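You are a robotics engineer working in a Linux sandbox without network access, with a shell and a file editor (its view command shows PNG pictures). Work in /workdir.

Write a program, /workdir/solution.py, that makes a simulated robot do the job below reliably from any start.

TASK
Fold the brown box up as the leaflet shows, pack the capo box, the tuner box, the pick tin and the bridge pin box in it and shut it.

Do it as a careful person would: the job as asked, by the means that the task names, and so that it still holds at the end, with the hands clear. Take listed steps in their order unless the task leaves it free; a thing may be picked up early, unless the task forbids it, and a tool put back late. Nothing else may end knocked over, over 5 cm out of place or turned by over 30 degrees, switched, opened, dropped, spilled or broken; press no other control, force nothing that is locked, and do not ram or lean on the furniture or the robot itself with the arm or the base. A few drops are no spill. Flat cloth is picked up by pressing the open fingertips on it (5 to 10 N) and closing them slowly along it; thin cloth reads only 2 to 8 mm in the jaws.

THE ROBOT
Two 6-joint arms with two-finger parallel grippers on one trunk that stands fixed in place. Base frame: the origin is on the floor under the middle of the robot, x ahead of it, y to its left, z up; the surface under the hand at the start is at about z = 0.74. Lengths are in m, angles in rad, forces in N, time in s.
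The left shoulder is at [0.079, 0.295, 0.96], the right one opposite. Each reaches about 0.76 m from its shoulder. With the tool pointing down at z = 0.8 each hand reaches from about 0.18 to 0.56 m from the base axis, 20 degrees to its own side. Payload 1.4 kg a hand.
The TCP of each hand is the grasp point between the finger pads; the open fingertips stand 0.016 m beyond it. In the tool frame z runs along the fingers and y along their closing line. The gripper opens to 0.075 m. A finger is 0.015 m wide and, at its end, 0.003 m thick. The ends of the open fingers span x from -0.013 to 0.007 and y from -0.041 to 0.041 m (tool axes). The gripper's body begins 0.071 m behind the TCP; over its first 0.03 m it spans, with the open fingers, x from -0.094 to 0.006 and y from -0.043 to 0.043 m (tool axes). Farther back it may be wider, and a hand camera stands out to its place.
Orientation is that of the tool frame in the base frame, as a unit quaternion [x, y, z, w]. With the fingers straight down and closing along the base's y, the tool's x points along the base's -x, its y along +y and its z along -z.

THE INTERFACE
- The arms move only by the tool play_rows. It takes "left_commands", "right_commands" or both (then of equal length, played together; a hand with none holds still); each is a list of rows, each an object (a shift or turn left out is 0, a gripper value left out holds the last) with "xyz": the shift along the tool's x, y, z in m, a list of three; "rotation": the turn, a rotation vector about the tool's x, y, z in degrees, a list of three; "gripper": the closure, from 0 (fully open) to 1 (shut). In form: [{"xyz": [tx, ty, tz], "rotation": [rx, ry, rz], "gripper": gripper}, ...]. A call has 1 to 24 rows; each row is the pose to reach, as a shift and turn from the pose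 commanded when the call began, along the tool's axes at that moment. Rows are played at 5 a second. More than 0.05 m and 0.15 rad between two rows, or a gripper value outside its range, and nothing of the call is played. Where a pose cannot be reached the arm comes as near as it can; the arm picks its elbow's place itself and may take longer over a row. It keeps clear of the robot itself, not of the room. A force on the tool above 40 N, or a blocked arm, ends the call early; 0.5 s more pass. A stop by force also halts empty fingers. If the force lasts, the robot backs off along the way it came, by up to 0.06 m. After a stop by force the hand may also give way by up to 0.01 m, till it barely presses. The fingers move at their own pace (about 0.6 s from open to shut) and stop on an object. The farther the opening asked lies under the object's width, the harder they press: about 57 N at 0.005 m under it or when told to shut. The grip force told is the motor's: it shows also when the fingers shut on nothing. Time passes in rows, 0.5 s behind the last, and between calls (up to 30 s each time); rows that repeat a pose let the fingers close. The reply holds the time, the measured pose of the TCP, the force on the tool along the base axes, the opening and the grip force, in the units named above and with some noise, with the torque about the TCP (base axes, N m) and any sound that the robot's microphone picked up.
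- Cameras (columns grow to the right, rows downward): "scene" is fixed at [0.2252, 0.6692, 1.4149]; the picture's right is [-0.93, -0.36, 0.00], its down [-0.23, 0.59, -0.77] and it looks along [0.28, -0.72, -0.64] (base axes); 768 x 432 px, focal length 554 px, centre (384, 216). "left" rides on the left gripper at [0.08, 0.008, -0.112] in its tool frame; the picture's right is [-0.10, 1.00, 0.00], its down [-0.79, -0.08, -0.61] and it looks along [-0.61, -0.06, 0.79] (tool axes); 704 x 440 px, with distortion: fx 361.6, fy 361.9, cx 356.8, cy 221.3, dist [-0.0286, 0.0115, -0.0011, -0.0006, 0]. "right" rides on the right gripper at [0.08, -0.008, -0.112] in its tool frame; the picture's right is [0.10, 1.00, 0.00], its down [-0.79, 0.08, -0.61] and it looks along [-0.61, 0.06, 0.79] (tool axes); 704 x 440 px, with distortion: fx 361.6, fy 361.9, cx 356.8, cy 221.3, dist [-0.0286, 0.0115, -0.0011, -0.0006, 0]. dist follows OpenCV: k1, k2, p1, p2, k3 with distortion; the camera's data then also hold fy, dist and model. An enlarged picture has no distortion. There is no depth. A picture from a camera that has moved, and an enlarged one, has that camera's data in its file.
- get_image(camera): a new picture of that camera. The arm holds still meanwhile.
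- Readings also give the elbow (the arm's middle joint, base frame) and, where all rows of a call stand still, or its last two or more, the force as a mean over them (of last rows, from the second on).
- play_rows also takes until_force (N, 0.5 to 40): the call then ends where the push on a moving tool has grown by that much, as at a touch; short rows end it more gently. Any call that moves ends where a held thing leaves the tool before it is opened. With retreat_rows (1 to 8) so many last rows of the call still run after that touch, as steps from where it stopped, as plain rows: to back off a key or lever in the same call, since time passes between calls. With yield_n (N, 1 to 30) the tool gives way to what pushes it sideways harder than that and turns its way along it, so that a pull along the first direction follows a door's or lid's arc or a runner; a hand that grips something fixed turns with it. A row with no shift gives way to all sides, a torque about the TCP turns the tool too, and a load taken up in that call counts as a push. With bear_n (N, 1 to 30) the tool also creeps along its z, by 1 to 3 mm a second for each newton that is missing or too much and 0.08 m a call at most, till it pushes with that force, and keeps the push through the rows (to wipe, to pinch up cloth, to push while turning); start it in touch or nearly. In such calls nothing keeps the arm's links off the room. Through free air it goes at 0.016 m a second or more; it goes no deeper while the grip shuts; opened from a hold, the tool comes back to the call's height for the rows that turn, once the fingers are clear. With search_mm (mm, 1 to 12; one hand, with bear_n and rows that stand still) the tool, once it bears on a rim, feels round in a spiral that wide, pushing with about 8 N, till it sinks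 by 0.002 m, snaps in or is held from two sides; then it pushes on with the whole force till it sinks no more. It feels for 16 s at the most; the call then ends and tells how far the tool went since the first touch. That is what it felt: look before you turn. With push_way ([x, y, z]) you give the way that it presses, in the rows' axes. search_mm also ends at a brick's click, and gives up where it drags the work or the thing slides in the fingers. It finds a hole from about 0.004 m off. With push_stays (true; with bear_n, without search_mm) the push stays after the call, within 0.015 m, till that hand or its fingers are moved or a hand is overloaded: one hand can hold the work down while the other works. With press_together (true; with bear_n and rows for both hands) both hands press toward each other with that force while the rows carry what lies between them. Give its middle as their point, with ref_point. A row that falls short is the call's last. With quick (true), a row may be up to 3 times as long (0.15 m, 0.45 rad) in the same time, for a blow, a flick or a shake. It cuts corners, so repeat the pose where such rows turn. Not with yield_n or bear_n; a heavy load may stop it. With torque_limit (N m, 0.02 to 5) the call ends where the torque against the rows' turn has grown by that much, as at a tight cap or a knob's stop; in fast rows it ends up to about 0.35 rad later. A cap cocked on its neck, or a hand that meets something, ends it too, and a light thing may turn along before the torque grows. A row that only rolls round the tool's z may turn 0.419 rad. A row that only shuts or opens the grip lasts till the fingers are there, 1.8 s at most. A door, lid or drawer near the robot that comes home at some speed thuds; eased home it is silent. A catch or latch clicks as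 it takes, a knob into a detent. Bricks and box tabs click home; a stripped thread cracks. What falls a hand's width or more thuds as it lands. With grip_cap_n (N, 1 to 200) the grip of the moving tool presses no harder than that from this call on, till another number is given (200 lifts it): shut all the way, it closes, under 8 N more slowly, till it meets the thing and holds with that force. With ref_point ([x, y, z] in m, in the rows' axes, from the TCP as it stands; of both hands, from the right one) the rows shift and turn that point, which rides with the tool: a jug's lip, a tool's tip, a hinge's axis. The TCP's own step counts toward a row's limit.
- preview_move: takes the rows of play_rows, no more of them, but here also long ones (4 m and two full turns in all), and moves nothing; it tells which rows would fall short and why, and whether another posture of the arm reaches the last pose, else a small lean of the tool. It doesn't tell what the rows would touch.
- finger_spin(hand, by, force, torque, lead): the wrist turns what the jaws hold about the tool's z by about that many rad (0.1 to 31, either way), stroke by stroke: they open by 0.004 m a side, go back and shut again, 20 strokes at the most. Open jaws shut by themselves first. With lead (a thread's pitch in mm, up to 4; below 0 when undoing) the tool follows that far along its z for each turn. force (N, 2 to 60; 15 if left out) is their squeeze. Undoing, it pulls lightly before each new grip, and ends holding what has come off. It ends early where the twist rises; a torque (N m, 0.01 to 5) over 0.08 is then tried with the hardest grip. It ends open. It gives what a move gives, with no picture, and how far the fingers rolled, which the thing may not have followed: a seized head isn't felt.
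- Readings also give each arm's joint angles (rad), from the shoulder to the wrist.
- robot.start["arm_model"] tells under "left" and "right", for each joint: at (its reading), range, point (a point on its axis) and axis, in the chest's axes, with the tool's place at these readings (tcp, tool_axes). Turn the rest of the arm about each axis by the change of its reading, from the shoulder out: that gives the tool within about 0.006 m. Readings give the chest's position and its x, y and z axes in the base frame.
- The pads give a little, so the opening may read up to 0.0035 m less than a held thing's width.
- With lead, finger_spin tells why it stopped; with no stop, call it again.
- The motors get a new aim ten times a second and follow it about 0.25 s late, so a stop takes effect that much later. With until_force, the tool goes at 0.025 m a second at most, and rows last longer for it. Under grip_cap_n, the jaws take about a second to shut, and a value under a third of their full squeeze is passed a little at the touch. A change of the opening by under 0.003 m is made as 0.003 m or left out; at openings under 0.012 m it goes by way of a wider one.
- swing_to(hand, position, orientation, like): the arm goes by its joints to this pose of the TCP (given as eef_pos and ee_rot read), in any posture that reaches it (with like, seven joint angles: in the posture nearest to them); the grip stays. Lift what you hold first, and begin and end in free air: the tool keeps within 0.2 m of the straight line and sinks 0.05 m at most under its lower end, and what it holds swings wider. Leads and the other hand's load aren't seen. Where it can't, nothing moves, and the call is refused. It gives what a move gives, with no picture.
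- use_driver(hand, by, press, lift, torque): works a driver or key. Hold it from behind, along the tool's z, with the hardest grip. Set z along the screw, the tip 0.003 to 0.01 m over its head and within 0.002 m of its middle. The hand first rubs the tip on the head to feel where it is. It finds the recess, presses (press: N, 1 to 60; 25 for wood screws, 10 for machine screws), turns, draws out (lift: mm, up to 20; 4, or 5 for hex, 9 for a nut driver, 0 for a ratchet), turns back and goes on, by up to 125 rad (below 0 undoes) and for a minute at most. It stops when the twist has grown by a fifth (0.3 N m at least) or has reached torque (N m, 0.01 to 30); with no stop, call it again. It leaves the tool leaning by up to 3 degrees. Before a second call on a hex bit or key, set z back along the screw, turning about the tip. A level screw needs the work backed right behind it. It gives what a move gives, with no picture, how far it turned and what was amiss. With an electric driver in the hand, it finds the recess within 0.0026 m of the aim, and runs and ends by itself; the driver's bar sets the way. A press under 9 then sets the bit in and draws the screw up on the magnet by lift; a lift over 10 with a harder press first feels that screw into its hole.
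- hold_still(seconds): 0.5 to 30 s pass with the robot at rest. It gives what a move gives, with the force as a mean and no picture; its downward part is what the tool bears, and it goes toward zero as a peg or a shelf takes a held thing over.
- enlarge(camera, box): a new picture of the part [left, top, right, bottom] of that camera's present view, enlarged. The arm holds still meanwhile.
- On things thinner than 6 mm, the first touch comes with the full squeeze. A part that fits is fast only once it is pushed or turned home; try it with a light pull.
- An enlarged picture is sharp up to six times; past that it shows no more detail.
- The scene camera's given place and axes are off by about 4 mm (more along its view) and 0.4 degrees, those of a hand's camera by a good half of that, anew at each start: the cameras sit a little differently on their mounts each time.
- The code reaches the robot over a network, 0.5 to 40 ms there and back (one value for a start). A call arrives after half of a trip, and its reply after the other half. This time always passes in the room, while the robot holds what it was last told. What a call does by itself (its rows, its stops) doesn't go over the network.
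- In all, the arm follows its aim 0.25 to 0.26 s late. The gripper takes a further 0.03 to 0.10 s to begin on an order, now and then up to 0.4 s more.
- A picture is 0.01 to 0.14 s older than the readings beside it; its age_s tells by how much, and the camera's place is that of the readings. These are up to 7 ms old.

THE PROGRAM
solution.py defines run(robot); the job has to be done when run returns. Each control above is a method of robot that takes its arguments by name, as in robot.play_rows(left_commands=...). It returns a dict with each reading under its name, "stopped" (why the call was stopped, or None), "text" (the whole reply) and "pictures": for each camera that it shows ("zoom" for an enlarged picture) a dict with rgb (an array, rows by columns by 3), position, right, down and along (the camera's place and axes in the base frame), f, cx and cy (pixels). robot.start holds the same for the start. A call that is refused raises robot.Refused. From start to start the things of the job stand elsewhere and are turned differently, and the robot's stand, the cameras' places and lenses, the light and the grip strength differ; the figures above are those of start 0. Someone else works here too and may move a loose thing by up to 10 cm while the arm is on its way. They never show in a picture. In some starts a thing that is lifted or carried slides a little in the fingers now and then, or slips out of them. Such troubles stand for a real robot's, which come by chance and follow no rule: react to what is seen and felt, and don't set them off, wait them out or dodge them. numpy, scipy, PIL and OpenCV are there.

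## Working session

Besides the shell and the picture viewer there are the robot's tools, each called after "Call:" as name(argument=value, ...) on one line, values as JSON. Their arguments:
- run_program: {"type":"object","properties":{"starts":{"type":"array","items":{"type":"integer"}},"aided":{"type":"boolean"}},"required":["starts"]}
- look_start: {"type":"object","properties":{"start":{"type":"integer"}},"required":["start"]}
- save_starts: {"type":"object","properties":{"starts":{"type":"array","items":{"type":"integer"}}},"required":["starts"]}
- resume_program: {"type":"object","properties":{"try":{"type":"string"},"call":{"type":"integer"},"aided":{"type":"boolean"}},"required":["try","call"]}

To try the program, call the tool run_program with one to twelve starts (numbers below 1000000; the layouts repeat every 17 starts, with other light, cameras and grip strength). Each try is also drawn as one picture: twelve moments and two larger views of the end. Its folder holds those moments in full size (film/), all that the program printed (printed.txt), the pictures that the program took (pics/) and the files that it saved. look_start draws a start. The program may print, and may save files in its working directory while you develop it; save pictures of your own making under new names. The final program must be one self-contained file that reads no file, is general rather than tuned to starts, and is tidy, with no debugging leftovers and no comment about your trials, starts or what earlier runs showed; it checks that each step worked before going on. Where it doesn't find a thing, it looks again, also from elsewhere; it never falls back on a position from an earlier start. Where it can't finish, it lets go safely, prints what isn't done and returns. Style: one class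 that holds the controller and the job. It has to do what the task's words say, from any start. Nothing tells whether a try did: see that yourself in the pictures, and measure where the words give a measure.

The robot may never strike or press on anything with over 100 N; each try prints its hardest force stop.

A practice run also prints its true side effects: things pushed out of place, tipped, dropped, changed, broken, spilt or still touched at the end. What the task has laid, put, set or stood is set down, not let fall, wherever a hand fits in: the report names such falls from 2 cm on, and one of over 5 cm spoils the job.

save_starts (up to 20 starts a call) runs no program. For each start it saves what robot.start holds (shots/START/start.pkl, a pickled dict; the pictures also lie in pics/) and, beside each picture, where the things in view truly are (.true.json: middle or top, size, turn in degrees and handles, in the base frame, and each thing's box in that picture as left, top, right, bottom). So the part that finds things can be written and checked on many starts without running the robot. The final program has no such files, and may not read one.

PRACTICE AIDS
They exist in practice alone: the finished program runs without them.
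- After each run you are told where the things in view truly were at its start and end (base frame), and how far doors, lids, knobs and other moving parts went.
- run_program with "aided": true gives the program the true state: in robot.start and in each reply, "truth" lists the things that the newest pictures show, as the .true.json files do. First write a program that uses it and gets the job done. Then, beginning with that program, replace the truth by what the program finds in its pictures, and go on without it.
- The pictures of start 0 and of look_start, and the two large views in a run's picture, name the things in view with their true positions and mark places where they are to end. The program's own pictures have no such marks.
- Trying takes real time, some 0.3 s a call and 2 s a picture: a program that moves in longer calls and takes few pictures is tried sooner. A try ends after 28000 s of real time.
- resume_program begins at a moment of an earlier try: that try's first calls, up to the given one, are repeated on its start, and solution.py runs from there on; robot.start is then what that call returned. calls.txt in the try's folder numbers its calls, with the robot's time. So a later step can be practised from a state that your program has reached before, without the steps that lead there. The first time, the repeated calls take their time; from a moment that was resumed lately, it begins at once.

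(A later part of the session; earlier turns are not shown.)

```bash
cd /workdir && sed -n 1,380p fin/3class.py
```

```text
class BoxPacker:
    def __init__(self, robot):
        self.robot, self.last = robot, robot.start
        self.command = {s: links(s, self.joints(s))[-1] for s in HAND}
        self.mount = {s: inv(self.command[s]) @ camera_pose(self.last["pictures"][HAND[s]]) for s in HAND}
        self.errors = {s: np.zeros(15) for s in HAND}  # of the joints (6), the camera's mount (6) and the shoulder's place (3)
        self.goal, self.push = dict(self.command), {s: np.zeros(6) for s in HAND}
        self.gap = {s: self.opening(s) for s in HAND}
        self.box, self.folds, self.worked = lying(0.4, 0, 0), dict.fromkeys(CREASES, 0.0), set()
        self.clicks, self.carrying = 0, False
        self.views, self.things, self.tries, self.table_edge = [], {}, {}, 0

    # ------------------------------------------------------------------------------------- the arms
    def joints(self, s):
        return np.delete(np.array(self.last[HAND[s] + "_joint angles"]), 2)

    def opening(self, s):
        return 1000 * self.last[HAND[s] + "_finger_gap"]

    def lag(self, s):
        return joints_for(s, self.command[s])[0] - self.joints(s)

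    def posture(self, s):
        """The joint angles with their flex and play."""
        return self.joints(s) + FLEX * torques(s, self.joints(s))[0] - PLAY * np.tanh(self.lag(s) / 0.003)

    def tool(self, s):
        """Where the tool truly is."""
        return corrected(s, self.posture(s), self.errors[s])

    def motors(self, s, t):
        """The joint readings at which the tool truly has this pose, and their margin."""
        q, margin = joints_for(s, pose(-self.errors[s][12:]) @ t)
        return q - self.errors[s][:6] - FLEX * torques(s, q)[0], margin

    def placed(self, s, t):
        return self.box @ mirrored(s, t)

    def local(self, s, t):
        return mirrored(s, inv(self.box) @ t)

    def here(self, s):
        return self.local(s, self.goal[s])

    def call(self, control, **arguments):
        try:
            reply = getattr(self.robot, control)(**arguments)
        except self.robot.Refused as refusal:
            raise RuntimeError(refusal)
        self.last = {**self.last, **reply}
        self.clicks += reply["text"].partition("heard")[2].count("click")
        return reply

    def play(self, rows, gaps):
        """Plays poses and openings. Card may slide out of the jaws; any other stop is trouble."""
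        while any(rows.values()):
            commands = {}
            for s in rows:
                steps = [between(self.command[s], t) for t in rows[s][:24]]
                commands[HAND[s] + "_commands"] = [
                    {"xyz": step[:3].tolist(), "rotation": np.degrees(step[3:]).tolist(),
                     **({"gripper": float(np.clip(1 - gaps[s][k] / OPEN, 0, 1))} if s in gaps else {})} for k, step in enumerate(steps)]
            reply, played = self.call("play_rows", **commands), 24
            self.command.update({s: rows[s][:24][-1] for s in rows})
            if reply["stopped"] or "short by" in reply["text"]:
                self.command = {s: links(s, self.joints(s))[-1] for s in HAND}
                if self.carrying or "left the tool" not in (reply["stopped"] or ""):
                    raise RuntimeError(reply["stopped"] or "a pose was out of reach")
                played = int(reply["stopped"].split()[3]) - 1
                other = {s: [self.aim(s, self.goal[s], self.push[s])] * len(next(iter(rows.values()))) for s in HAND if s not in rows}
                rows, gaps = {**rows, **other}, {s: gaps.get(s) or [self.gap[s]] * len(next(iter(rows.values()))) for s in HAND}
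            rows, gaps = ({s: values[played:] for s, values in table.items()} for table in (rows, gaps))
            rows, gaps = self.in_short_rows(rows, gaps)

    def in_short_rows(self, rows, gaps):
        """Halves the steps that are too long for one row."""
        k = 0
        while k < len(next(iter(rows.values()))):
            before = {s: rows[s][k - 1] if k else self.command[s] for s in rows}
            if max(max(np.linalg.norm(between(before[s], rows[s][k]).reshape(2, 3), axis=1) / (0.048, 0.147)) for s in rows) < 1:
                k += 1
                continue
            for s in rows:
                rows[s].insert(k, blend(before[s], rows[s][k], 0.5))
            for values in gaps.values():
                values.insert(k, values[max(k - 1, 0)])
        return rows, gaps

    def aim(self, s, t, push, lead=0):
        """The command that brings the soft arm to a pose and makes it push there; lead gets moving joints over their friction."""
        q = self.motors(s, t)[0]
        weight, load = torques(s, q, push)
        return within(s, q + load / GAIN + SAG[0] + SAG[1] * weight + lead * (0.9 * (STICK[0] + STICK[1] * abs(weight)) + PLAY))

    def move(self, s, mine, others=(), step=15, swing=0.09, rest=0):
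        """Leads this hand and the other through way points (box frame), by at most step (mm) and swing (rad) a row."""
        paths = {hand: list(path) for hand, path in ((s, mine), (-s, others)) if len(path)}
        legs, states = max(map(len, paths.values())), {}
        for hand, path in paths.items():
            states[hand] = [(self.goal[hand], self.push[hand], self.gap[hand])]
            for point in path + [to()] * (legs - len(path)):
                goal, push, gap = point if isinstance(point, tuple) else to(point)
                if push is not None:
                    push = (np.r_[push, 0, 0, 0][:6] * (1, hand, 1, hand, 1, hand)).reshape(2, 3) @ self.box[:3, :3].T
                new = (None if goal is None else self.placed(hand, goal), None if push is None else push.ravel(), gap)
                states[hand].append(tuple(old if value is None else value for old, value in zip(states[hand][-1], new)))
        counts = np.ones(legs)
        for path in states.values():
            for k, (a, b) in enumerate(zip(path, path[1:])):
                shift, angle = np.linalg.norm(between(a[0], b[0]).reshape(2, 3), axis=1)
                counts[k] = max(counts[k], 1000 * shift / step, angle / swing, np.linalg.norm(a[1] - b[1]) / 2, abs(a[2] - b[2]) / 25)
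        rows, gaps = {}, {}
        for hand, path in states.items():
            rows[hand], openings, before, lead = [], [], self.joints(hand), np.zeros(6)
            for a, b, count in zip(path, path[1:], np.ceil(counts - 1e-6)):
                for share in np.arange(1, count + 1) / count:
                    goal, push = blend(a[0], b[0], share), a[1] + share * (b[1] - a[1])
                    q = self.motors(hand, goal)[0]
                    moving = abs(q - before) > 0.0015
                    lead, before = np.where(moving, np.sign(q - before), lead / 2), np.where(moving, q, before)
                    rows[hand].append(self.aim(hand, goal, push, lead))
                    openings.append(a[2] + share * (b[2] - a[2]))
            rows[hand] += [self.aim(hand, goal, push, 0.6 * lead)] * rest
            if any(state[2] != self.gap[hand] for state in path):
                gaps[hand] = openings + openings[-1:] * rest
            self.goal[hand], self.push[hand], self.gap[hand] = path[-1]
        self.play(*self.in_short_rows(rows, gaps))

    def travel(self, s, mine, others=None):
        """Goes through free air, joint by joint, to a way point for this hand and one for the other."""
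        paths = []
        for hand, point in ((s, mine), (-s, others)):
            paths.append([])
            if point is not None:
                goal, _, gap = point if isinstance(point, tuple) else to(point)
                start, end = (joints_for(hand, t)[0] for t in (self.goal[hand], self.placed(hand, goal)))
                count = 1 + int(max(abs(end - start)) / 0.4) if others is None else 4
                paths[-1] = [to(self.local(hand, links(hand, q)[-1]), SLACK, gap) for q in np.linspace(start, end, count + 1)[1:]]
        self.move(s, *paths, step=35, swing=0.14, rest=1)

    def swing(self, s, t):
        """Sends an arm by its joints to a pose (box frame), whatever it was told before."""
        self.goal[s], self.push[s] = self.placed(s, t), np.zeros(6)
        self.command[s] = self.aim(s, self.goal[s], self.push[s])
        self.call("swing_to", hand=HAND[s], position=self.command[s][:3, 3].tolist(),
                  orientation=Rotation.from_matrix(self.command[s][:3, :3]).as_quat().tolist(),
                  like=np.insert(joints_for(s, self.command[s])[0], 2, 0).tolist())

    def settle(self, *hands):
        """Coaxes free hands to within a millimetre of their goals."""
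        for _ in range(5):
            rows = {}
            for s in hands:
                if np.linalg.norm(carry(self.tool(s), TIP) - carry(self.goal[s], TIP)) > 0.001:
                    off, weight = self.motors(s, self.goal[s])[0] - self.motors(s, self.tool(s))[0], torques(s, self.joints(s))[0]
                    edge = np.sign(off) * (SAG[0] + SAG[1] * weight) + 0.85 * (STICK[0] + STICK[1] * abs(weight))
                    lead = np.sign(off) * np.maximum(edge, np.sign(off) * self.lag(s))
                    rows[s] = [within(s, self.joints(s) + np.where(abs(off) > 0.001, off + lead, self.lag(s)))]
            if rows:
                self.play(*self.in_short_rows(rows, {}))

    def grip(self, s, what=None, thickness=0, force=200):
        """Shuts the jaws with at most that force, and makes sure that they hold something that thick (mm)."""
        self.call("play_rows", grip_cap_n=force, **{HAND[s] + "_commands": [{"gripper": 1.0}] * 2})
        self.gap[s] = 0
        if what:
            self.holds(s, what, thickness)

    def holds(self, s, what, thickness):
        if not max(1, thickness - 4.5) < self.opening(s) < thickness + 4:
            raise RuntimeError(f"the {what} is not in the {HAND[s]} hand")

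    def let_go(self):
        """Opens both hands where they are and draws them up out of the work."""
        self.carrying = False
        for s in HAND:
            self.goal[s], self.push[s], self.gap[s] = self.tool(s), np.zeros(6), self.opening(s)
        with suppress(RuntimeError):
            self.move(1, *([to(gap=min(OPEN, self.gap[s] + 24)), to()] for s in HAND), rest=1)
        for s in sorted(HAND, key=lambda hand: -self.goal[hand][2, 3]):
            with suppress(RuntimeError):
                self.move(s, [drawn_back(self.here(s), 45), moved(drawn_back(self.here(s), 60), v=20, z=40)])
            self.swing(s, self.lookout(s))

    # ---------------------------------------------------------------------------------- the cameras
    def view(self, s):
        """A new picture of a hand's camera (0: the scene's), with the arms blanked out."""
        name = HAND.get(s, "scene")
        picture = self.call("get_image", camera=name)["pictures"][name]
        view = view_of(picture, self.tool(s) @ nudged(self.mount[s], self.errors[s][6:12]) if s else camera_pose(picture))
        for hand in HAND:
            tool = self.tool(hand)
            for (a, b), radius in zip(*shell(hand, joints_for(hand, tool)[0], self.opening(hand))):
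                for point in np.linspace(a, b, 12):
                    depth = carry(inv(view["pose"]), point)[2]
                    if depth > 1.5 * radius + 0.01:
                        spot = np.clip(pixels(view, point), -4000, 4000).astype(int).tolist()
                        cv2.circle(view["free"], spot, int(view["focal"][0] * radius / depth) + 3, 0, -1)
            for finger in (1, -1):
                points = carry(tool, finger_points(self.opening(hand), (finger,)))
                if carry(inv(view["pose"]), points)[:, 2].min() > 0.02:
                    fill(view["free"], hull(pixels(view, points)), 0)
        for kind in ("card", "bare", "other"):
            view[kind] *= view["free"]
        return view

    def calibrate(self):
        """Learns each arm's joint errors and camera mount from views of the flat blank and from touches on it."""
        self.box = lying(0, 0, 0)
        for s in HAND:
            self.swing(s, at((220, 430, 220), lean(10, 10, 20)))
        x, y, yaw, _ = find_blank(self.view(0))
        flat, spread = panel_frames(np.eye(4), {}), np.repeat([0.05, 0.002, 0.005, 0.006], [6, 3, 3, 3])
        blank, sights, touches, numbers = np.array([x, y, yaw]), [], [], np.zeros(33)

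        def meaning(numbers):
            return lying(*blank + numbers[:3] * (0.05, 0.05, 5)), dict(zip(HAND, numbers[3:].reshape(2, -1) * spread))

        def errors(numbers):
            box, arms = meaning(numbers)
            return np.concatenate([weight @ between(box @ seen, corrected(s, q, arms[s]) @ nudged(self.mount[s], arms[s][6:12]))
                                   for s, q, seen, weight in sights]
                                  + [[(carry(corrected(s, q, arms[s]), finger_points(0))[:, 2].min() - TOUCH) / 0.0006 for s, q in touches], numbers])
        for s in HAND:
            for u, v, *leaning in CALIBRATION:
                self.travel(s, to(viewing((420 + u, 500 * s * y + v, 0), lean(*leaning), 300), gap=0))
                view = self.view(s)
                guess = inv(lying(*find_blank(view)[:3])) @ view["pose"]
                scale = np.repeat([0.03, 0.08], 3)
                step, sureness, (found, sought) = fitted(lambda n: ([{**view, "pose": nudged(guess, n)}], flat), np.zeros(6), scale, (24, 16, 8, 4, 2))
                if found.sum() > max(60, 0.7 * sought.sum()):
                    doubt = np.linalg.inv(sureness) * np.outer(scale, scale) + np.diag(np.repeat([0.0006, 0.002], 3) ** 2)
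                    sights.append((s, self.posture(s), nudged(guess, step), np.linalg.inv(np.linalg.cholesky(doubt))))
                    numbers = least_squares(errors, numbers, loss="soft_l1", f_scale=2).x
                    self.errors = meaning(numbers)[1]
            self.travel(s, at((220, 430, 220), lean(10, 10, 20)))
        good = np.linalg.norm(errors(numbers)[:-33].reshape(-1, 6), axis=1) < 7
        if any(sum(ok for ok, sight in zip(good, sights) if sight[0] == s) < 6 for s in HAND):
            raise RuntimeError("the views of the blank do not agree")
        self.box = meaning(numbers)[0]
        self.table_edge = self.box[0, 3] - 0.165
        for axes in (lean(45, 12), lean(20, 5, 90)):
            spot = at((400 - 1000 * self.box[0, 3], 60, 0), axes)
            self.travel(1, *[to(moved(spot, z=50), gap=0)] * 2)
            self.move(1, *[[moved(spot, z=15), to(spot, (0, 0, -3))]] * 2, step=10, rest=2)
            touches += [(s, self.posture(s)) for s in HAND]
            self.move(1, *[[to(moved(spot, z=15), SLACK), moved(spot, z=50)]] * 2, step=20)
        self.box, self.errors = meaning(least_squares(errors, numbers, loss="soft_l1", f_scale=2).x)

    def lookout(self, s, side=22, far=380):
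        """A pose from which a hand sees the whole box."""
        middle = 1000 * carry(self.box, (0.03, 0, 0)) * (1, s, 0)
        return self.local(s, lying(0, 0, 0) @ mirrored(s, viewing((np.clip(middle[0], 370, 480), middle[1] + 20, 15), lean(side, 10, 60), far)))

    def look(self):
        """Finds the box and the angles of its creases anew, starting from what they are believed to be."""
        for side, far in ((22, 380), (10, 420), (32, 420)):
            self.travel(1, *(to(self.lookout(s, side, far), gap=0) for s in HAND))
            views = [self.view(s) for s in HAND]
            belief = np.r_[place_of(self.box), [self.folds[crease] for crease in CREASES]]
            loose = np.array([int(crease in self.worked or far > 380) for crease in CREASES])

            def frames(numbers):
                return panel_frames(lying(*numbers[:3]), dict(zip(CREASES, numbers[3:])))

            def score(numbers):
                return covered(views, frames(numbers)) - 0.5 * abs(numbers - belief)[3:].sum()
            rough = searched(lambda place: score(np.r_[place, belief[3:]]), belief[:3], (0.015, 0.015, 5), [[]] * 3)
            rough = searched(score, np.r_[rough, belief[3:]], np.r_[0.005, 0.005, 2, 6 * loose], [[]] * 3 + [[0, 20, 45, 70, 90] * k for k in loose])
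            numbers, _, (found, sought) = fitted(
                lambda n: ([{**view, "pose": nudged(view["pose"], step)} for view, step in zip(views, n[-12:].reshape(2, 6))], frames(n)),
                np.r_[rough, np.zeros(12)], np.r_[0.005, 0.005, 2, 2 + 3 * loose, np.tile(np.repeat([0.001, 0.003], 3), 2)], (6, 4, 3, 2))
            if found.sum() > max(80, 0.7 * sought.sum()):
                self.box, self.folds, self.views, self.worked = lying(*numbers[:3]), dict(zip(CREASES, numbers[3:])), views, set()
                return
        raise RuntimeError("the box is not to be seen")

    def expect(self, s=0, **folds):
        """Notes the angles at which creases should now stand."""
        folds = {(name, s if (name, s) in CREASES else 0): angle for name, angle in folds.items()}
        self.folds, self.worked = {**self.folds, **folds}, self.worked | set(folds)

    def fold(self, name, s=0):
        return self.folds[name, s]

    def lid_folds(self, **others):
        return {"back": self.fold("back"), "lid": self.fold("lid"), **others}

    # -------------------------------------------------------------------------------------- folding
    def slide_blank(self):
        """Slides the flat blank, under a fingertip of each hand, to where the arms can work on it."""
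        goal = self.station()
        spot = moved(on_floor(4, 60), u=410 - 500 * (self.box + goal)[0, 3])
        self.travel(1, *[to(moved(spot, z=60), gap=0)] * 2)
        self.move(1, *[[moved(spot, z=10), to(spot, (0, 0, -4))]] * 2, rest=1)
        self.box = goal
        ways = {s: carry(spot, TIP) - carry(self.here(s), TIP) for s in HAND}
        self.move(1, *([to(spot, 3 * ways[s] / (np.linalg.norm(ways[s]) + 0.002) + (0, 0, -4))] for s in HAND), step=10, rest=2)
        self.move(1, *[[to(moved(spot, z=6), SLACK), moved(spot, z=50)]] * 2)

    def tip_blank(self, s):
        """Pins the far side wall down and tips the blank up by its near edge: that creases the far side and lifts the near one."""
        def pin(z):
            return at((-20, 102, z), lean(33, 0, 90), CORNER)

        def tipping(tilt):
            squeeze, lift = np.interp(tilt, (0, 15), (4.5, 9)), np.interp(tilt, (0, 20), (0, 1.8))
            return to(on_blank_edge(tilt), rot("x", tilt) @ (0, -squeeze, lift))
        self.travel(s, to(on_blank_edge(0, 8, 70), gap=OPEN), to(pin(70), gap=OPEN))
        if self.fold("side", -s) > 10:
            self.move(-s, [pin(15), pin(3), to(push=(0, 0, -22))], step=10)
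            return
        self.move(s, [on_blank_edge(0, 7, 15)], [pin(15)], rest=1)
        self.settle(1, -1)
        self.move(s, [on_blank_edge(0, 4), to(push=(0, 0, -4))], [pin(3), to(push=(0, 0, -22))], step=6)
        self.move(s, [to(on_blank_edge(0), (0, -4.5, -4))], step=2, rest=1)
        self.move(s, [tipping(tilt) for tilt in (0.5, 2, 5, *range(9, 46, 4), 39, 33, 27, 21)])
        self.move(s, [to(on_blank_edge(19), SLACK), on_blank_edge(19, 25)])
        self.expect(-s, side=18)

    def fold_side(self, s):
        """Folds a side wall well past upright, so that it springs back to upright."""
        def under(v, z):
            return at((0, v, z), lean(52, 12), TIP + (0, 0.013, 0))
        hold, start = [on_floor(4), to(push=(0, 0, -20))], max(34, self.fold("side", s))
        if self.fold("side", s) < 9:
            self.tip_blank(s)
            self.move(s, [to(under(150, 50), gap=24), under(140, 12), under(116, 10)], swing=0.14)
            self.move(-s, [to(push=SLACK), moved(self.here(-s), z=50), to(on_floor(56), gap=0), *hold])
        else:
            self.travel(s, to(under(150, 80), gap=24), to(on_floor(80), gap=0))
            self.move(s, [under(138, 12)], [on_floor(13)], step=25)
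            self.move(s, [to(under(140, 3), (0, 0, -1.5)), to(under(120, 3), (0, -1.5, -1.5))], hold, step=6)
        angles = (*np.arange(start, 95, 8), 98, 109, 120, 131, 142, 150, 157)
        self.move(s, [on_side(angle, np.interp(angle, (90, 130, 142, 157), (5, 7, 11, 23))) for angle in angles], rest=2)
        self.move(s, [on_side(angle, max(0, angle - 90) / 10) for angle in (130, 115, 100, 88)] + [moved(on_side(85, 0)[0], v=15, z=30)])
        self.move(s, [moved(self.here(s), z=30)], [to(push=SLACK), on_floor(75, 40)], step=25)
        self.expect(s, side=86, fear=-22, bear=-22)

    def fold_ears(self, s):
        """Turns both ears of a side wall in, well past square, and stands the wall up again."""
        ears = [name for name in ("fear", "bear") if self.fold(name, s) < 68]
        starts = {name: min(self.fold(name, s), 40) - 18 for name in ears}
        self.travel(s, on_ear(ears[0], starts[ears[0]], 0, 10, 55) if ears else beside_wall(70, 0, 10, 55), to(on_floor(80), gap=0))
        self.move(-s, [on_floor(13), on_floor(4), to(push=(0, 0, -12))], step=25)
        for name, start in starts.items():
            self.move(s, [on_ear(name, start, 0, 10, 45), on_ear(name, start, 0, 8)], step=30, swing=0.14)
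            self.move(s, [on_ear(name, angle, np.interp(angle, (-30, 20, 60, 160), (0.5, 1.5, 1.2, 1.3)))
                          for angle in np.linspace(start + 20, 160, 10)], swing=0.14, rest=1)
            self.move(s, [on_ear(name, angle) for angle in (120, 95, 70)] + [on_ear(name, 65, up=45)], step=30, swing=0.14)
            self.expect(s, **{name: 85})
        self.move(s, [beside_wall(70, 0, 10, 40), beside_wall(70, 0, 8), beside_wall(92, 3)], step=25, swing=0.14, rest=1)
        self.move(s, [beside_wall(80, 0, 5), beside_wall(80, 0, 5, 55)], [to(), to(push=SLACK), on_floor(75, 40)], step=25)
        self.expect(s, side=87)

    def take_side(self, s, other):
        """Takes the box by a side wall, while the other hand goes to a way point."""
        self.travel(s, to(drawn_back(side_grip(), 65), gap=40), other)
        self.move(s, [side_grip()], step=25)
        self.grip(s, "side wall", 2.8)

    def crease_ends(self, s):
        """Lifts the box by a side wall, so that the other hand gets at the flat front end; creases back, inner and front wall."""
        def arched(pitch, back=0):
            """The floor with its front raised and the back wall folded, drawn nearer, while the tuck's end rests on the table."""
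            hinge, nearer = np.array([69, 0, HALF]) / 1000, 2 * pitch + max(0, 1000 * self.box[0, 3] - 370) * min(1, pitch / 32)
            return moved(pose(hinge, rot("y", pitch)) @ pose(-hinge), u=-nearer, z=207 * np.sin(np.radians(pitch - back)))
        self.take_side(s, to(moved(drawn_back(arched(32) @ inner_grip(), 45), v=80), gap=60))
        self.box[0, 3] = max(self.box[0, 3], min(self.box[0, 3] + 0.02, 0.392))
        self.move(s, [arched(pitch) @ side_grip() for pitch in (10, 20, 32)], step=20, rest=1)
        self.holds(s, "side wall", 2.8)
        self.move(-s, [drawn_back(arched(32) @ inner_grip(), mm) for mm in (45, 0)], step=30, swing=0.14)
        self.grip(-s, "inner wall", 2.8)
        arch = [arched(34, 14), arched(41, 32), arched(48, 48)]
        self.move(-s, [to(t @ inner_grip(), (1, 0, 1.5)) for t in arch], [to(t @ side_grip(), (-1, 0, -4)) for t in arch], step=12, rest=1)
        lower = [(arched(pitch, pitch), top, inner) for pitch, top, inner in ((38, 11, 13), (25, 12, 35), (12, 13, 57), (0, 13, 72))]
        self.move(-s, [to(t @ inner_grip(0, top, inner), (0, 0, -2, 0, 0.3)) for t, top, inner in lower],
                  [to(t @ side_grip(), SLACK) for t, _, _ in lower], step=12)
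```

```bash
cd /workdir && sed -n 380,739p fin/3class.py
```

```text
                  [to(t @ side_grip(), SLACK) for t, _, _ in lower], step=12)
        self.move(-s, [to(inner_grip(0, 12, inner), (0, 0, -8, 0, 0.2)) for inner in (80, 92, 108)], [to(push=(0, 0, -12))], rest=1)
        self.move(-s, [to(inner_grip(0, 6, 72), (0, 0, -2, 0, 0.05))]
                  + [to(inner_grip(front, 3, 60), 4 * inward("front", {"front": front})) for front in (5, 15, 30, 45, 60)], rest=1)
        end = inner_grip(30, 2, 58)
        self.move(-s, [to(end, SLACK), to(gap=40), to(), drawn_back(end, 50)])
        self.move(s, [to(push=SLACK), to(gap=40), to(), drawn_back(side_grip(), 65)], [moved(self.here(-s), v=30, z=30)], step=20)
        self.expect(back=15, front=20, inner=59)

    def roll_front(self, s):
        """Raises the front wall and rolls the inner wall down over the ears."""
        start = max(27, self.fold("front") + 5)
        below = raising(start, 0, 8)[0]
        self.take_side(-s, to(moved(below, u=-10, z=80), gap=0))
        self.grip(s)
        self.move(s, [moved(below, u=-10, z=12), below], step=20)
        steps = [(front, 1 + front / 17) for front in np.linspace(start + 2, 88, 5)]
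        self.move(s, [raising(front, force) for front, force in steps], [to(push=(-force / 2, -1, -12)) for _, force in steps], rest=1)
        self.move(s, [raising(75, 1), raising(50), raising(40), rolling(45, 1, 57, 25, 12, clear=12)], [to(push=(0, -1, -12))], step=20)
        for step in ((52, 1, 60, 25, 12, (1, 0, 0)), (70, 2, 72, 25, 12, (2, 0, -1)), (86, 4, 88, 22, 6, (1.5, 0, -3)),
                     (89, 8, 108, 20, 1, (1, 0, -4)), (90, 12, 125, 18, 0, (2, 0, -4)), (90, 25, 135, 12, -1, (3, 0, -4, 0, 0.05)),
                     (90, 60, 118, 4, -2, (3, 0, -3, 0, 0.08))):
            self.move(s, [rolling(*step)], rest=1)
        self.grip(s, "front wall", 10)
        self.move(-s, [to(push=SLACK), to(gap=40), to(), drawn_back(side_grip(), 65)], [to(push=(0, 0, -5))], step=20)
        self.press_tabs(s)

    def latch(self, s):
        """Takes the rolled front wall between the jaws again, to press its tabs home."""
        self.travel(s, jaws((-25, 80), 0, 65), to(at((-62, 50, 90), lean(22, 3)), gap=0))
        self.move(s, [jaws((-25, 18), 0, 65), jaws((-52, 16), -3, 24)], rest=1)
        self.press_tabs(s)

    def press_tabs(self, s):
        """The other hand presses on the wall's top, while this one brings the inner wall's foot over the slots."""
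        def on_top(z, force=0):
            return to(at((-62, 50, z), lean(22, 3)), (0.1 * force, -0.15 * force, -force), 0)
        self.move(-s, [on_top(80), on_top(60)], [jaws((-59.5, 15), -3, 12.5)], step=25, swing=0.14)
        self.settle(-s)
        self.move(-s, [on_top(52, 4), on_top(49, 26)], rest=1)
        for _ in range(3):
            self.grip(s, force=10)
            self.move(-s, [to()], rest=2)
            if self.clicks:
                break
            self.move(s, [to(gap=13)], rest=3)
        self.move(s, [jaws((-45, 18), 0, 30), jaws((-25, 22), 0, 60)], [on_top(49, 8)], rest=1)
        self.move(s, [jaws((-25, 80), 0, 60)], [on_top(50), on_top(90)], step=20)
        self.expect(front=89, top=82 if self.clicks else 60, inner=97)

    def take_front(self, s, other=None):
        """Holds the box down by its front wall, while the other hand goes to a way point."""
        self.travel(s, to(moved(front_grip(), z=60), gap=40), other)
        self.move(s, [front_grip()], step=20)
        self.grip(s, "front wall", 9.6, force=12)
        self.move(s, [to(push=(0, 0, -8))])

    def leave_front(self, s, others=()):
        self.move(s, [to(push=SLACK), to(gap=40), to(), to(), moved(front_grip(), z=60)], others, step=20)

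    def station(self):
        """A free place nearby that suits the steps to come, with the front crease still on the table."""
        now, (low, high) = place_of(self.box), np.array(STATIONS[self.clicks > 0])
        points = np.vstack([carry(frame, points + 0.008 * ways)[::3] for frame, (points, ways) in zip(panel_frames(np.eye(4), self.folds), RIMS)])
        beside = [(u, v, 0.005) for u in (-0.02, 0, 0.02) for v in (-0.165, -0.15, 0.15, 0.165) if not self.clicks]
        points = np.vstack([points[(points[:, 2] < 0.022) & (points[:, 0] > -0.075)], *beside])

        def merit(place):
            overhang = self.table_edge + (0.08 if self.clicks else 0.13) - place[0]
            return -((np.maximum(low - place, 0) * (2000, 300, 3) + np.maximum(place - high, 0) * (700, 300, 3)).sum()
                     + abs(place - now) @ (30, 30, 0.2) + 5000 * max(0, overhang)
                     + 3 * cluttered(self.views, carry(lying(*place), points)).sum())
        best = searched(merit, now, (0.015, 0.015, 4), [[]] * 3)
        return lying(*best) if merit(best) > merit(now) + 12 else self.box

    def shift_tray(self, s):
        self.take_front(s)
        self.box = self.station()
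        self.move(s, [to(push=(0, 0, -1)), front_grip()], rest=1)
        self.leave_front(s)

    def raise_lid(self, s):
        """Raises the back wall by the lid's wing, then creases the lid."""
        def clamp(back, lid, push, off=0):
            return to(lid_grip("lid", {"back": back, "lid": lid}, (188, 66), off=off), push)
        back, lid = self.fold("back"), max(0, self.fold("lid"))
        outside = moved(under_lid(back, lid)[0], v=40)
        self.take_front(-s, to(moved(outside, z=60), gap=32))
        self.move(s, [outside], step=25)
        self.move(s, [under_lid(back, lid)], step=12, rest=1)
        self.move(s, [under_lid(angle, lid, 1.5) for angle in np.linspace(back + 7, 88 - lid, 6)], swing=0.14, rest=1)
        self.move(s, [clamp(86 - lid, lid, None, 13), clamp(88 - lid, lid, (-1.5, 0, 0))])
        self.grip(s, "lid", 2.8)
        self.move(s, [clamp(89, 6, (-2.5, 0, 0))], rest=1)
        self.move(s, [clamp(*folds, (-1, 0, -1, 0, -0.1)) for folds in ((80, 25), (65, 50), (52, 72), (45, 88))], rest=1)
        self.move(s, [clamp(45, 45, SLACK), to(gap=40), to(), moved(clamp(45, 45, SLACK)[0], v=80)])
        self.leave_front(-s)
        self.expect(back=45, lid=42)

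    def fold_wing(self, s):
        """The other hand clamps the lid; this one turns the wing in by its faces, then sweeps and pinches it flat."""
        def wing(angle, v=104, off=0):
            return lid_grip("wing", self.lid_folds(wing=angle), (188, v), off=off)

        def fork(v, depth, gap, force=0):
            return to(wing(0, v, depth - gap / 2), (0, -force, 0), gap)
        spots, side = (((188, 140), (188, 66)), 42) if self.fold("wing", -s) < 30 else (((252, 88), (221, 57)), 38)
        ready, clamp = (lid_grip("lid", self.lid_folds(), spot, side) for spot in spots)
        start = self.fold("wing", s)
        self.travel(s, to(wing(min(start, 50), 145), gap=40), to(ready, gap=30))
        self.move(-s, [clamp], step=20)
        self.settle(-s)
        self.grip(-s, "lid", 2.8)
        if start < 45:
            self.move(s, [wing(start)], step=25)
            self.grip(s, "wing", 2.8)
            self.move(s, [wing(angle) for angle in np.linspace(start, 118, 6)[1:]], swing=0.14, rest=1)
            self.move(s, [wing(95), wing(68), to(gap=24), wing(68, 138)], step=20, swing=0.14)
        self.move(s, [wing(35, 145), fork(128, 20, 32), to(), fork(108, 20, 32)], step=20, swing=0.14)
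        self.settle(s)
        for *where, force in ((87, 20, 32, 4), (74, 20, 29, 8), (60, 20, 23, 9), (52, 18, 20, 6), (52, 13.1, 14.5, 1)):
            self.move(s, [fork(*where, force)], [to(push=(0, -force, 0))], step=12, rest=1)
        self.move(s, [to(wing(0, 56, 21), SLACK, 60), to(), wing(0, 125, 21)], [to(push=SLACK)], rest=1)
        self.move(-s, [to(gap=30), to(), ready])
        self.expect(s, wing=92)

    def fold_tuck(self, s):
        """Turns the tuck in by its faces, with the lid leaned back and under a light pull."""
        def tuck(back, lid, angle):
            return lid_grip("tuck", {"back": back, "lid": lid, "tuck": angle}, (256, 48), 62)
        back, lid, start = self.fold("back"), self.fold("lid"), self.fold("tuck")
        self.take_front(-s, to(drawn_back(tuck(back, lid, start), 45), gap=40))
        self.move(s, [tuck(back, lid, start)], step=25)
        self.grip(s, "tuck", 2.8)
        steps = ((0, 0, 20, 0), (1, 10, 50, 1.5), (2, 18, 80, 2.5), (2, 24, 112, 3))
        self.move(s, [to(tuck(back - b, lid - l, angle), (0.3 * pull, 0, pull, 0, -0.2)) for b, l, angle, pull in steps if angle > start],
                  swing=0.14, rest=1)
        end = tuck(back, lid - 2, 60)
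        self.move(s, [to(tuck(back - 1, lid - 12, 85), (0, 0, 1.5)), to(end, SLACK), to(gap=24), drawn_back(end, 45)], step=20, swing=0.14)
        self.leave_front(-s, [moved(self.here(s), v=30)])
        self.expect(tuck=50)

    def shut(self, s):
        """This hand brings back wall and lid over; the other stops the box, guides the tuck in and presses the lid down."""
        def behind(back, lid, clear=0):
            return against("lid", {"back": back, "lid": lid}, (178, -12), lean(57, 0, 15), OPEN, -1, clear)
        stop, first = against("front", {"front": 90}, (-104, 0), lean(22, 35, 90)), behind(self.fold("back"), self.fold("lid"), 8)
        self.travel(s, to(moved(first, u=-5, v=140, z=10), gap=OPEN), to(moved(stop, u=-20, z=60), gap=0))
        self.move(s, [first], [moved(stop, u=-8), stop], step=20)
        self.settle(-s)
        self.move(s, [behind(48, 45), behind(55, 50), behind(63, 55)], rest=1)
        for back, lid, force in ((75, 48, 2), (90, 44, 5), (90, 62, 5)):
            self.move(s, [to(straddling(back, lid), (-force, 0, -1))], [to(push=(force, 0, 0))], rest=1)
        self.move(s, [to(push=(0, 0, -1))], [to(push=SLACK), moved(stop, u=-12, z=20), moved(on_tuck(62, 55, 10), u=-20, z=10), on_tuck(62, 55, 10)])
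        self.settle(-s)
        for lid, tuck, held in ((62, 70, 62), (62, 90, 62), (62, 102, 62), (71, 100, 68), (79, 96, 76)):
            push = 0.11 * (tuck - 55) * inward("tuck", {"back": 90, "lid": lid, "tuck": tuck})
            self.move(-s, [to(on_tuck(lid, tuck), push)], [to(straddling(90, held), (-push[0], 0, -1))], rest=1)
        self.move(-s, [to(push=SLACK), moved(self.here(-s), u=-20, z=40)], [to(push=(0, 0, -2))])
        self.move(-s, [on_lid(74, 8), to(on_lid(82), (0, 0, -3)), to(on_lid(89), (0, 0, -3))], [to(push=SLACK), moved(self.here(s), z=20)], rest=2)
        self.move(-s, [to(push=SLACK), on_lid(90, 50)], [moved(self.here(s), v=30, z=50)])
        self.expect(back=89, lid=91, tuck=88)

    # -------------------------------------------------------------------------------------- packing
    def survey(self, s, x, y):
        """A picture of the table round a spot, from the hand's own side."""
        bearing, reach = np.degrees(np.arctan2(s * y - 0.3, x - 0.06)), np.hypot(x - 0.06, s * y - 0.3)
        axes = rot("z", bearing) @ lean(-12, np.interp(reach, (0.25, 0.4, 0.65), (-10, 8, 35)), 90)
        self.travel(s, to(self.local(s, lying(0, 0, 0) @ mirrored(s, viewing((1000 * x, 1000 * s * y, 0), axes, 380))), gap=OPEN))
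        return self.view(s)

    def find(self, name):
        """Searches for a thing, first where it was last seen; gives the hand that is over it, and its picture."""
        def hints():
            if name in self.things:
                yield self.things[name][0][:2, 3]
            for view in (*self.views, None):
                misfit, place, _ = find_thing(view or self.view(0), name)
                if misfit < 6:
                    yield place[:2, 3]
            yield from ((x, s * y) for x, y in ((0.4, 0.2), (0.4, 0.33), (0.58, 0.22), (0.25, 0.08)) for s in HAND)
        for spot in hints():
            for _ in range(2):
                s = 1 if carry(inv(self.box), (*spot, TABLE))[1] > 0 else -1
                view = self.survey(s, *spot)
                misfit, place, size = find_thing(view, name)
                if misfit < 1.8 and np.linalg.norm(place[:2, 3] - spot) < 0.06:
                    self.things[name] = place, size
                    return s, view
                self.travel(s, self.lookout(s))
                if misfit > 12:
                    break
                spot = place[:2, 3]
        raise RuntimeError(f"the {name} is not to be found")

    def slots(self, s, name):
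        """Places in the box for a thing, and what speaks against each."""
        size, own = self.things[name][1], THINGS[name][3]
        for row, side, flip in [(row, side, flip) for row in ROWS for side in (s, -s) for flip in (90, -90)]:
            slot = self.box @ pose(np.array([row, side * (68 - size[0] / 2), 2 * HALF]) / 1000, rot("z", flip))
            room = hull(block(slot, np.add(size, (0, 8, 0)))[:, :2] * 1000)
            under = [other[1][2] for key, other in self.things.items()
                     if key != name and cv2.intersectConvexConvex(room, hull(block(*other)[:, :2] * 1000))[0] > 20]
            yield moved(slot, z=max(under, default=0)), 0.05 * (row != own) + 0.1 * (side != s) + 0.25 * bool(under)

    def in_the_way(self, t, gap):
        """How many points of a hand would be in the box's walls or lid."""
        points, count = carry(t, hand_points(gap)), 0
        for frame, corners in zip(panel_frames(self.box, self.folds)[1:], OUTLINES[1:]):
            local = carry(inv(frame), points) * 1000
            count += (inside(corners, local) & (abs(local[:, 2] - HALF) < 4)).sum()
        return count

    def plan(self, s, name, views):
        """The best way to take a thing and set it in: its merit, the tool's pose on the thing, the width held, the thing's place to be."""
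        (place, size), plans, slots = self.things[name], [], list(self.slots(s, name))

        def ease(t, heights):
            angles, margins = zip(*(joints_for(s, moved(t, z=z)) for z in heights))
            return min(*margins, *(1.9 - abs(q[5]) for q in angles), 0.3)
        for quarter, tilt in [(quarter, tilt) for quarter in range(4) for tilt in range(0, 36, 5) if size[1 - quarter % 2] < 64]:
            width = size[1 - quarter % 2]
            hold = at((0, 0, size[2] / 2 + tilt / 18), rot("z", 90 * quarter) @ lean(0, tilt), (0.0005, 0, 0.009))
            reach = min(ease(place @ hold, (0, 40)), ease(drawn_back(place @ hold, 70), (0,)))
            if reach > 0:
                points = carry(place @ hold, hand_points(width + 14))
                points = points[(points[:, 2] < TABLE + 0.075) & (abs(carry(inv(place), points)[:, :2]) > np.add(size[:2], 8) / 2000).any(1)]
                cost = 0.003 * cluttered(views, points).sum() + 0.03 * self.in_the_way(place @ hold, OPEN) + 0.08 * (quarter % 2) + tilt / 1000
                plans += [(min(reach, ease(slot @ hold, (0, 60))) - cost - against_it - 0.03 * self.in_the_way(slot @ hold, width + 5), hold, width, slot)
                          for slot, against_it in slots if ease(slot @ hold, (0, 60)) > 0]
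        return max(plans, key=lambda plan: plan[0], default=(-9, None, None, None))

    def draw_near(self, s, name):
        """Slides a thing under a fingertip toward the room beside the box."""
        place, size = self.things[name]
        middle = 1000 * self.local(s, place)[:3, 3] + (0, 0, size[2])
        way = np.array([20, 170, size[2]]) - middle
        shoulder = 1000 * self.local(s, pose((0.06, 0.3 * s, 0)))[:2, 3] - middle[:2]
        axes = rot("z", np.degrees(np.arctan2(*-shoulder[::-1]))) @ lean(0, np.interp(np.linalg.norm(shoulder), (400, 680), (5, 48)), 90)
        self.travel(s, to(at(middle + (0, 0, 60), axes), gap=0))
        self.move(s, [at(middle + (0, 0, 10), axes), to(at(middle, axes), (0, 0, -5))], rest=1)
        end = middle + way * min(1, 90 / np.linalg.norm(way))
        self.move(s, [at(end, axes), to(), to(push=SLACK), at(end + (0, 0, 70), axes)], step=10)
        self.things[name] = pose(self.placed(s, pose(end / 1000))[:3, 3] * (1, 1, 0) + (0, 0, TABLE), place[:3, :3]), size

    def pack(self, name):
        """Takes a thing, carries it low to the box, sets it down on the floor and looks that it lies there."""
        s, view = self.find(name)
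        merit, hold, width, slot = self.plan(s, name, [view, *self.views])
        if merit < -0.15:
            return self.draw_near(s, name)
        before = self.things[name][0]
        self.travel(s, drawn_back(self.local(s, before @ hold), 70))
        misfit, place, size = find_thing(self.view(s), name)
        if misfit < 2.5:
            place = place @ pose(r=rot("z", 180 * (place[:3, 0] @ before[:3, 0] < 0)))
            self.things[name] = place, size
        if misfit >= 2.5 or max(abs(place_of(inv(before) @ place)) / (0.012, 0.012, 12)) > 1:
            raise RuntimeError(f"the {name} is not where it was")
        take, put = self.local(s, place @ hold), self.local(s, slot @ hold)
        self.move(s, [to(drawn_back(take, 28), gap=width + 14)], step=20)
        self.settle(s)
        self.move(s, [take], step=10, rest=1)
        self.grip(s, name, width, force=25)
        self.carrying = True
        beside = pose((put[0, 3], max(0.15, min(take[1, 3], 0.18)), put[2, 3] + 0.03), put[:3, :3])
        self.move(s, [moved(take, z=30)])
        self.holds(s, name, width)
        spin = (joints_for(s, self.placed(s, put))[0] - joints_for(s, self.placed(s, take))[0]) @ (-1, 0, 0, 0, 0, 1)
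        angle = rotvec(put[:3, :3] @ take[:3, :3].T)[2]
        angle += 2 * np.pi * np.round((spin - angle) / (2 * np.pi))
        self.move(s, [pose(blend(moved(take, z=30), beside, share)[:3, 3], turn((0, 0, share * angle)) @ take[:3, :3])
                      for share in np.linspace(0.2, 1, 5)], step=25, swing=0.12)
        self.move(s, [moved(beside, z=28), moved(put, z=58)], step=20)
        self.settle(s)
        self.holds(s, name, width)
        self.move(s, [moved(put, z=10), to(put, (0, 0, -1.5))], step=10, rest=1)
        self.carrying = False
        self.move(s, [to(push=SLACK), to(gap=width + 6), to(), to(), drawn_back(put, 25), moved(drawn_back(put, 25), z=70)], step=12)
        self.things[name] = slot, size
        self.inspect(s)

    def inspect(self, s):
        """Looks into the box; what is not seen there is not packed."""
        self.travel(s, to(at((0, 30, 135), lean(0, 8, 90)), gap=OPEN))
        view = self.view(s)
        for name in [name for name in self.things if self.packed(name)]:
            misfit, place, size = find_thing(view, name)
            self.things[name] = place, size
            if misfit > 8:
                del self.things[name]

    def packed(self, name):
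        if name not in self.things:
            return False
        corners = 1000 * carry(inv(self.box), block(*self.things[name]))
        return bool(np.all((corners[:, :2] > (-55, -80)) & (corners[:, :2] < (64, 80))))

    # -------------------------------------------------------------------------------------- the job
    def steps(self):
        """The job's steps in their order: name, whether it is seen to be done, the way to do it, and with which hand."""
        fold, s = self.fold, 1 if self.box[1, 3] > 0 else -1
        flat = max(fold("side", 1), fold("side", -1)) < 9
        first = s if flat else max(HAND, key=lambda hand: fold("side", hand))
        rolled, shut = fold("front") > 75 and fold("top") + fold("inner") > 115, fold("back") > 80 and fold("back") + fold("lid") > 172
        yield "placing the blank", not flat or self.placed_well("placing the blank"), self.slide_blank, ()
        for hand in (first, -first):
            yield f"the {HAND[hand]} side", fold("side", hand) > 68, self.fold_side, (hand,)
        for hand in (-first, first):
            yield f"the {HAND[hand]} ears", rolled or min(fold("fear", hand), fold("bear", hand), fold("side", hand) - 12) > 68, self.fold_ears, (hand,)
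        yield "creasing the ends", rolled or (fold("inner") > 40 and fold("front") > 10), self.crease_ends, (s,)
        yield "the front wall", rolled, self.roll_front, (-s,)
        yield "the tabs", self.clicks > 0, self.latch, (-s,)
        yield "placing the tray", not self.clicks or shut or self.placed_well("placing the tray"), self.shift_tray, (s,)
        yield "the lid", fold("back") > 30 and fold("lid") > 28, self.raise_lid, (-s,)
        for hand in HAND:
            yield f"the {HAND[hand]} wing", fold("wing", hand) > 84, self.fold_wing, (hand,)
        yield "the tuck", fold("tuck") > 38, self.fold_tuck, (-s,)
        for name in THINGS:
            yield f"packing the {name}", self.packed(name), self.pack, (name,)
        yield "shutting the lid", shut, self.shut, (-s,)

    def placed_well(self, name):
        return self.tries.get(name, 0) > 2 or self.station() is self.box

    def attempt(self, name, step, *arguments):
        """Runs a step; on trouble both hands let go."""
        try:
            step(*arguments)
            return True
        except RuntimeError as trouble:
            print(f"Trouble with {name}: {trouble}")
            self.worked = set(CREASES)
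            self.let_go()
            return False

    def work(self):
        while True:
            self.look()
            todo = [(name, step, arguments) for name, done, step, arguments in self.steps() if not done]
            if not todo:
                return
            name, step, arguments = todo[0]
            self.tries[name] = self.tries.get(name, 0) + 1
            if self.tries[name] > 5:
                raise RuntimeError(f"{name} failed again and again")
            self.attempt(name, step, *arguments)

    def run(self):
        try:
            if not any(self.attempt("the calibration", self.calibrate) for _ in range(3)):
                raise RuntimeError("the arms could not be calibrated")
            self.work()
            print("The box is folded, packed and shut.")
        except RuntimeError as trouble:
            print(f"Gave up: {trouble}. Not done:", ", ".join(name for name, done, _, _ in self.steps() if not done))


def run(robot):
    BoxPacker(robot).run()
```

View /workdir/start0/pics/000_scene.png

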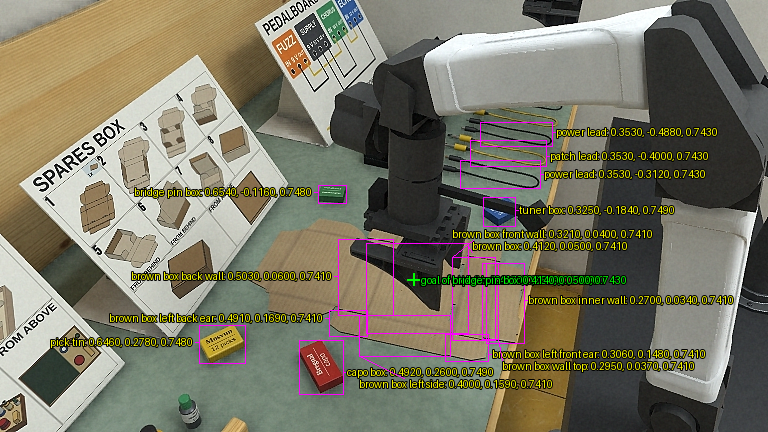

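```bash
cd /workdir && cat tools/dry2.py && cat tools/map.py && cat tools/end.py && cat tools/mont.py && nproc
```

```text
# kinematic dry run of the steps; import and call trial()
import sys, pickle, numpy as np
G={}; exec(''.join(open('/workdir/fin/%s.py'%f).read() for f in ('1geo','2poses','3class')),G); globals().update(G)
START=pickle.load(open('/workdir/shots/0/start.pkl','rb'))
LAY=[(.412,.05,6),(.463,.014,-9),(.346,.003,7),(.424,.08,10),(.331,.044,-7),(.425,.002,1),(.39,-.003,-8),(.432,.007,14),(.301,.048,-10),(.429,-.022,19),(.343,-.073,16),(.366,-.052,10),(.356,-.105,-14),(.42,-.018,-3),(.381,-.081,-5),(.355,-.131,13),(.365,-.007,-20)]
def apart(one, two):
    (a, ra), (b, rb) = one, two
    u, v, w = (a[:, 1] - a[:, 0])[:, None], (b[:, 1] - b[:, 0])[None], a[:, None, 0] - b[None, :, 0]
    uu, uv, vv, uw, vw = ((x * y).sum(-1) for x, y in ((u, u), (u, v), (v, v), (u, w), (v, w)))
    s = np.clip((uv * vw - vv * uw) / (uu * vv - uv * uv + 1e-14), 0, 1)
    t = np.clip((uv * s + vw) / vv, 0, 1)
    s = np.clip((uv * t - uw) / uu, 0, 1)
    return (np.linalg.norm(w + s[..., None] * u - t[..., None] * v, axis=-1) - ra[:, None] - rb).min()
BODY=np.array([(x, y, z) for x in (-0.094, 0.006) for y in (-0.043, 0.043) for z in (-0.071, -0.1)] + [(x, y, -0.12 + z) for x in (0.066, 0.11) for y in (-0.02, 0.02) for z in (-0.02, 0.02)])
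class Fake:
    Refused=KeyError
    start=START
class Dry(BoxPacker):
    def __init__(s,box):
        super().__init__(Fake()); s.box=lying(*box); s.t=0; s.reset(); s.intravel=False; s.now={}
        for h in HAND: s.goal[h]=s.placed(h,s.lookout(h)); s.now[h]=s.goal[h]; s.gap[h]=0
    def reset(s): s.w=dict(reach=(9,),j6=(9,),arms=(9,),plate=(9,),hit=(9,),low=(9,)); s.n=0
    def note(s,k,v,*info):
        if v<s.w[k][0]: s.w[k]=(v,s.line,*info)
    def joints(s,h): return joints_for(h,s.now[h])[0] if hasattr(s,'now') else super().joints(h)
    def aim(s,h,t,push,lead=0): return t
    def settle(s,*h): pass
    def holds(s,*a): pass
    def call(s,c,**k): s.t+=1.5
    def in_short_rows(s,r,g): return r,g
    def travel(s,*a):
        s.intravel=True; super().travel(*a); s.intravel=False
    def play(s,rows,gaps):
        f=sys._getframe()
        while f.f_code.co_name in('play','move','travel'): f=f.f_back
        s.line='%s:%d'%(f.f_code.co_name,f.f_lineno)
        n=len(next(iter(rows.values()))); s.t+=n/5+.5*np.ceil(n/24); fr=panel_frames(s.box,s.folds)
        for k in range(0,n):
            for h in rows: s.now[h]=rows[h][k]
            if k%2 and k<n-1: continue
            g={h:gaps[h][k] if h in gaps else s.gap[h] for h in HAND}; Q={h:joints_for(h,s.now[h]) for h in HAND}
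            s.note('arms',apart(*[shell(h,Q[h][0],g[h]) for h in HAND]))
            for h in rows:
                q,m=Q[h]; s.note('reach',m,h,q.round(2)); s.note('j6',2.059-abs(q[5]),h)
                p=carry(s.now[h],np.vstack([finger_points(g[h])[::3],BODY]))
                s.note('plate',np.maximum(p[:,0]-0.166,p[:,2]-0.875).min(),h)
                if s.intravel:
                    s.note('low',p[:,2].min()-TABLE,h)
                    for F,o,part in zip(fr,OUTLINES,PARTS):
                        l=carry(inv(F),p)*1000; i=inside(o,l)
                        if i.any(): s.note('hit',abs(l[i,2]-1.4).min()/1000,h,part)
    def look(s): s.travel(1,*(to(s.lookout(h),gap=0) for h in HAND))
def prepared(box,stage):
    d=Dry(box)
    for h in HAND:
        if stage>=1: d.expect(h,side=18)
        if stage>=2: d.expect(h,side=86,fear=-22,bear=-22)
        if stage>=3: d.expect(h,side=87,fear=85,bear=85)
        if stage>=4: d.expect(back=15,front=20,inner=59)
        if stage>=5: d.expect(front=89,top=82,inner=97); d.clicks=2
        if stage>=6: d.expect(back=45,lid=42)
        if stage>=8: d.expect(h,wing=92)
        if stage>=9: d.expect(tuck=50)
    return d
STAGE=dict(first=0,second=1,fold_ears=2,crease_ends=3,roll_front=4,latch=5,raise_lid=5,wing1=6,wing2=7,fold_tuck=8,shut=9)
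def trial(box,op,s):
    d=prepared(box,STAGE[op])
    if op=='wing2': d.expect(-s,wing=92)
    getattr(d,dict(first='fold_side',second='fold_side',wing1='fold_wing',wing2='fold_wing').get(op,op))(s); d.look()
    return d
def brief(d):
    w=d.w; return '%5.2f %4.2f %3.0f %4.0f'%(w['reach'][0],w['j6'][0],w['arms'][0]*1000,w['plate'][0]*1000)
if __name__=='__main__':
    np.set_printoptions(suppress=True)
    if sys.argv[1]=='one':
        box=[float(x) for x in sys.argv[2:5]]
        for op in sys.argv[5:] or STAGE:
            d=trial(box,op,1); print(op,'t=%.0f'%d.t,*['%s %.3f %s;'%(k,v[0],' '.join(map(str,v[1:]))) for k,v in d.w.items()])
    else:
        ops=sys.argv[1:]; print('reach j6 arms plate:',*ops)
        for k,b in enumerate(LAY): print('%2d %.3f %6.3f %3d'%(k,*b),*['| '+' / '.join(brief(trial(b,op,s)) for s in HAND) for op in ops])
import sys; sys.path.insert(0,'/workdir/tools')
from dry2 import *
from multiprocessing import Pool
xs=[float(x) for x in sys.argv[1].split(',')]; ys=(0,0.05,0.1); yaws=(-12,-5,0,5,12)
def one(a):
    w=trial(a[0],a[1],a[2]).w; m=[(w['reach'][0],'r'),(w['j6'][0]-0.12,'j'),(w['plate'][0]*10+0.03,'p'),(w['arms'][0]*20+0.1,'a')]
    v,c=min(m); return '%3.0f%s'%(max(v*100,-99),c)
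for op in sys.argv[2:]:
    print(op,' (s=+1/s=-1) yaws',yaws)
    with Pool(2) as P: R=P.map(one,[((x,y,a),op,s) for x in xs for y in ys for a in yaws for s in HAND])
    R=iter(R)
    for x in xs:
        for y in ys: print(' %.3f %.2f '%(x,y),'  '.join(next(R)+'/'+next(R) for a in yaws))
# end.py run : the two large end views
import sys,glob
from PIL import Image
im=Image.open(glob.glob('/workdir/runs/%s*/film.png'%sys.argv[1])[0]); w,h=im.size
im.crop((0,600,w,h)).save('/workdir/tmp/m.png')
import cv2, sys, numpy as np
# mont.py out cols width files...
out, cols, w = sys.argv[1], int(sys.argv[2]), int(sys.argv[3])
ims=[]
for f in sys.argv[4:]:
    im=cv2.imread(f); im=cv2.resize(im,(w,int(w*im.shape[0]/im.shape[1])),interpolation=cv2.INTER_AREA)
    cv2.putText(im,f.split('/')[-1][:-4],(4,14),0,0.45,(0,0,255),1); ims.append(im)
h=max(i.shape[0] for i in ims)
ims=[np.pad(i,((0,h-i.shape[0]),(0,0),(0,0))) for i in ims]
while len(ims)%cols: ims.append(ims[0]*0)
cv2.imwrite(out,np.vstack([np.hstack(ims[k:k+cols]) for k in range(0,len(ims),cols)]))
2
```

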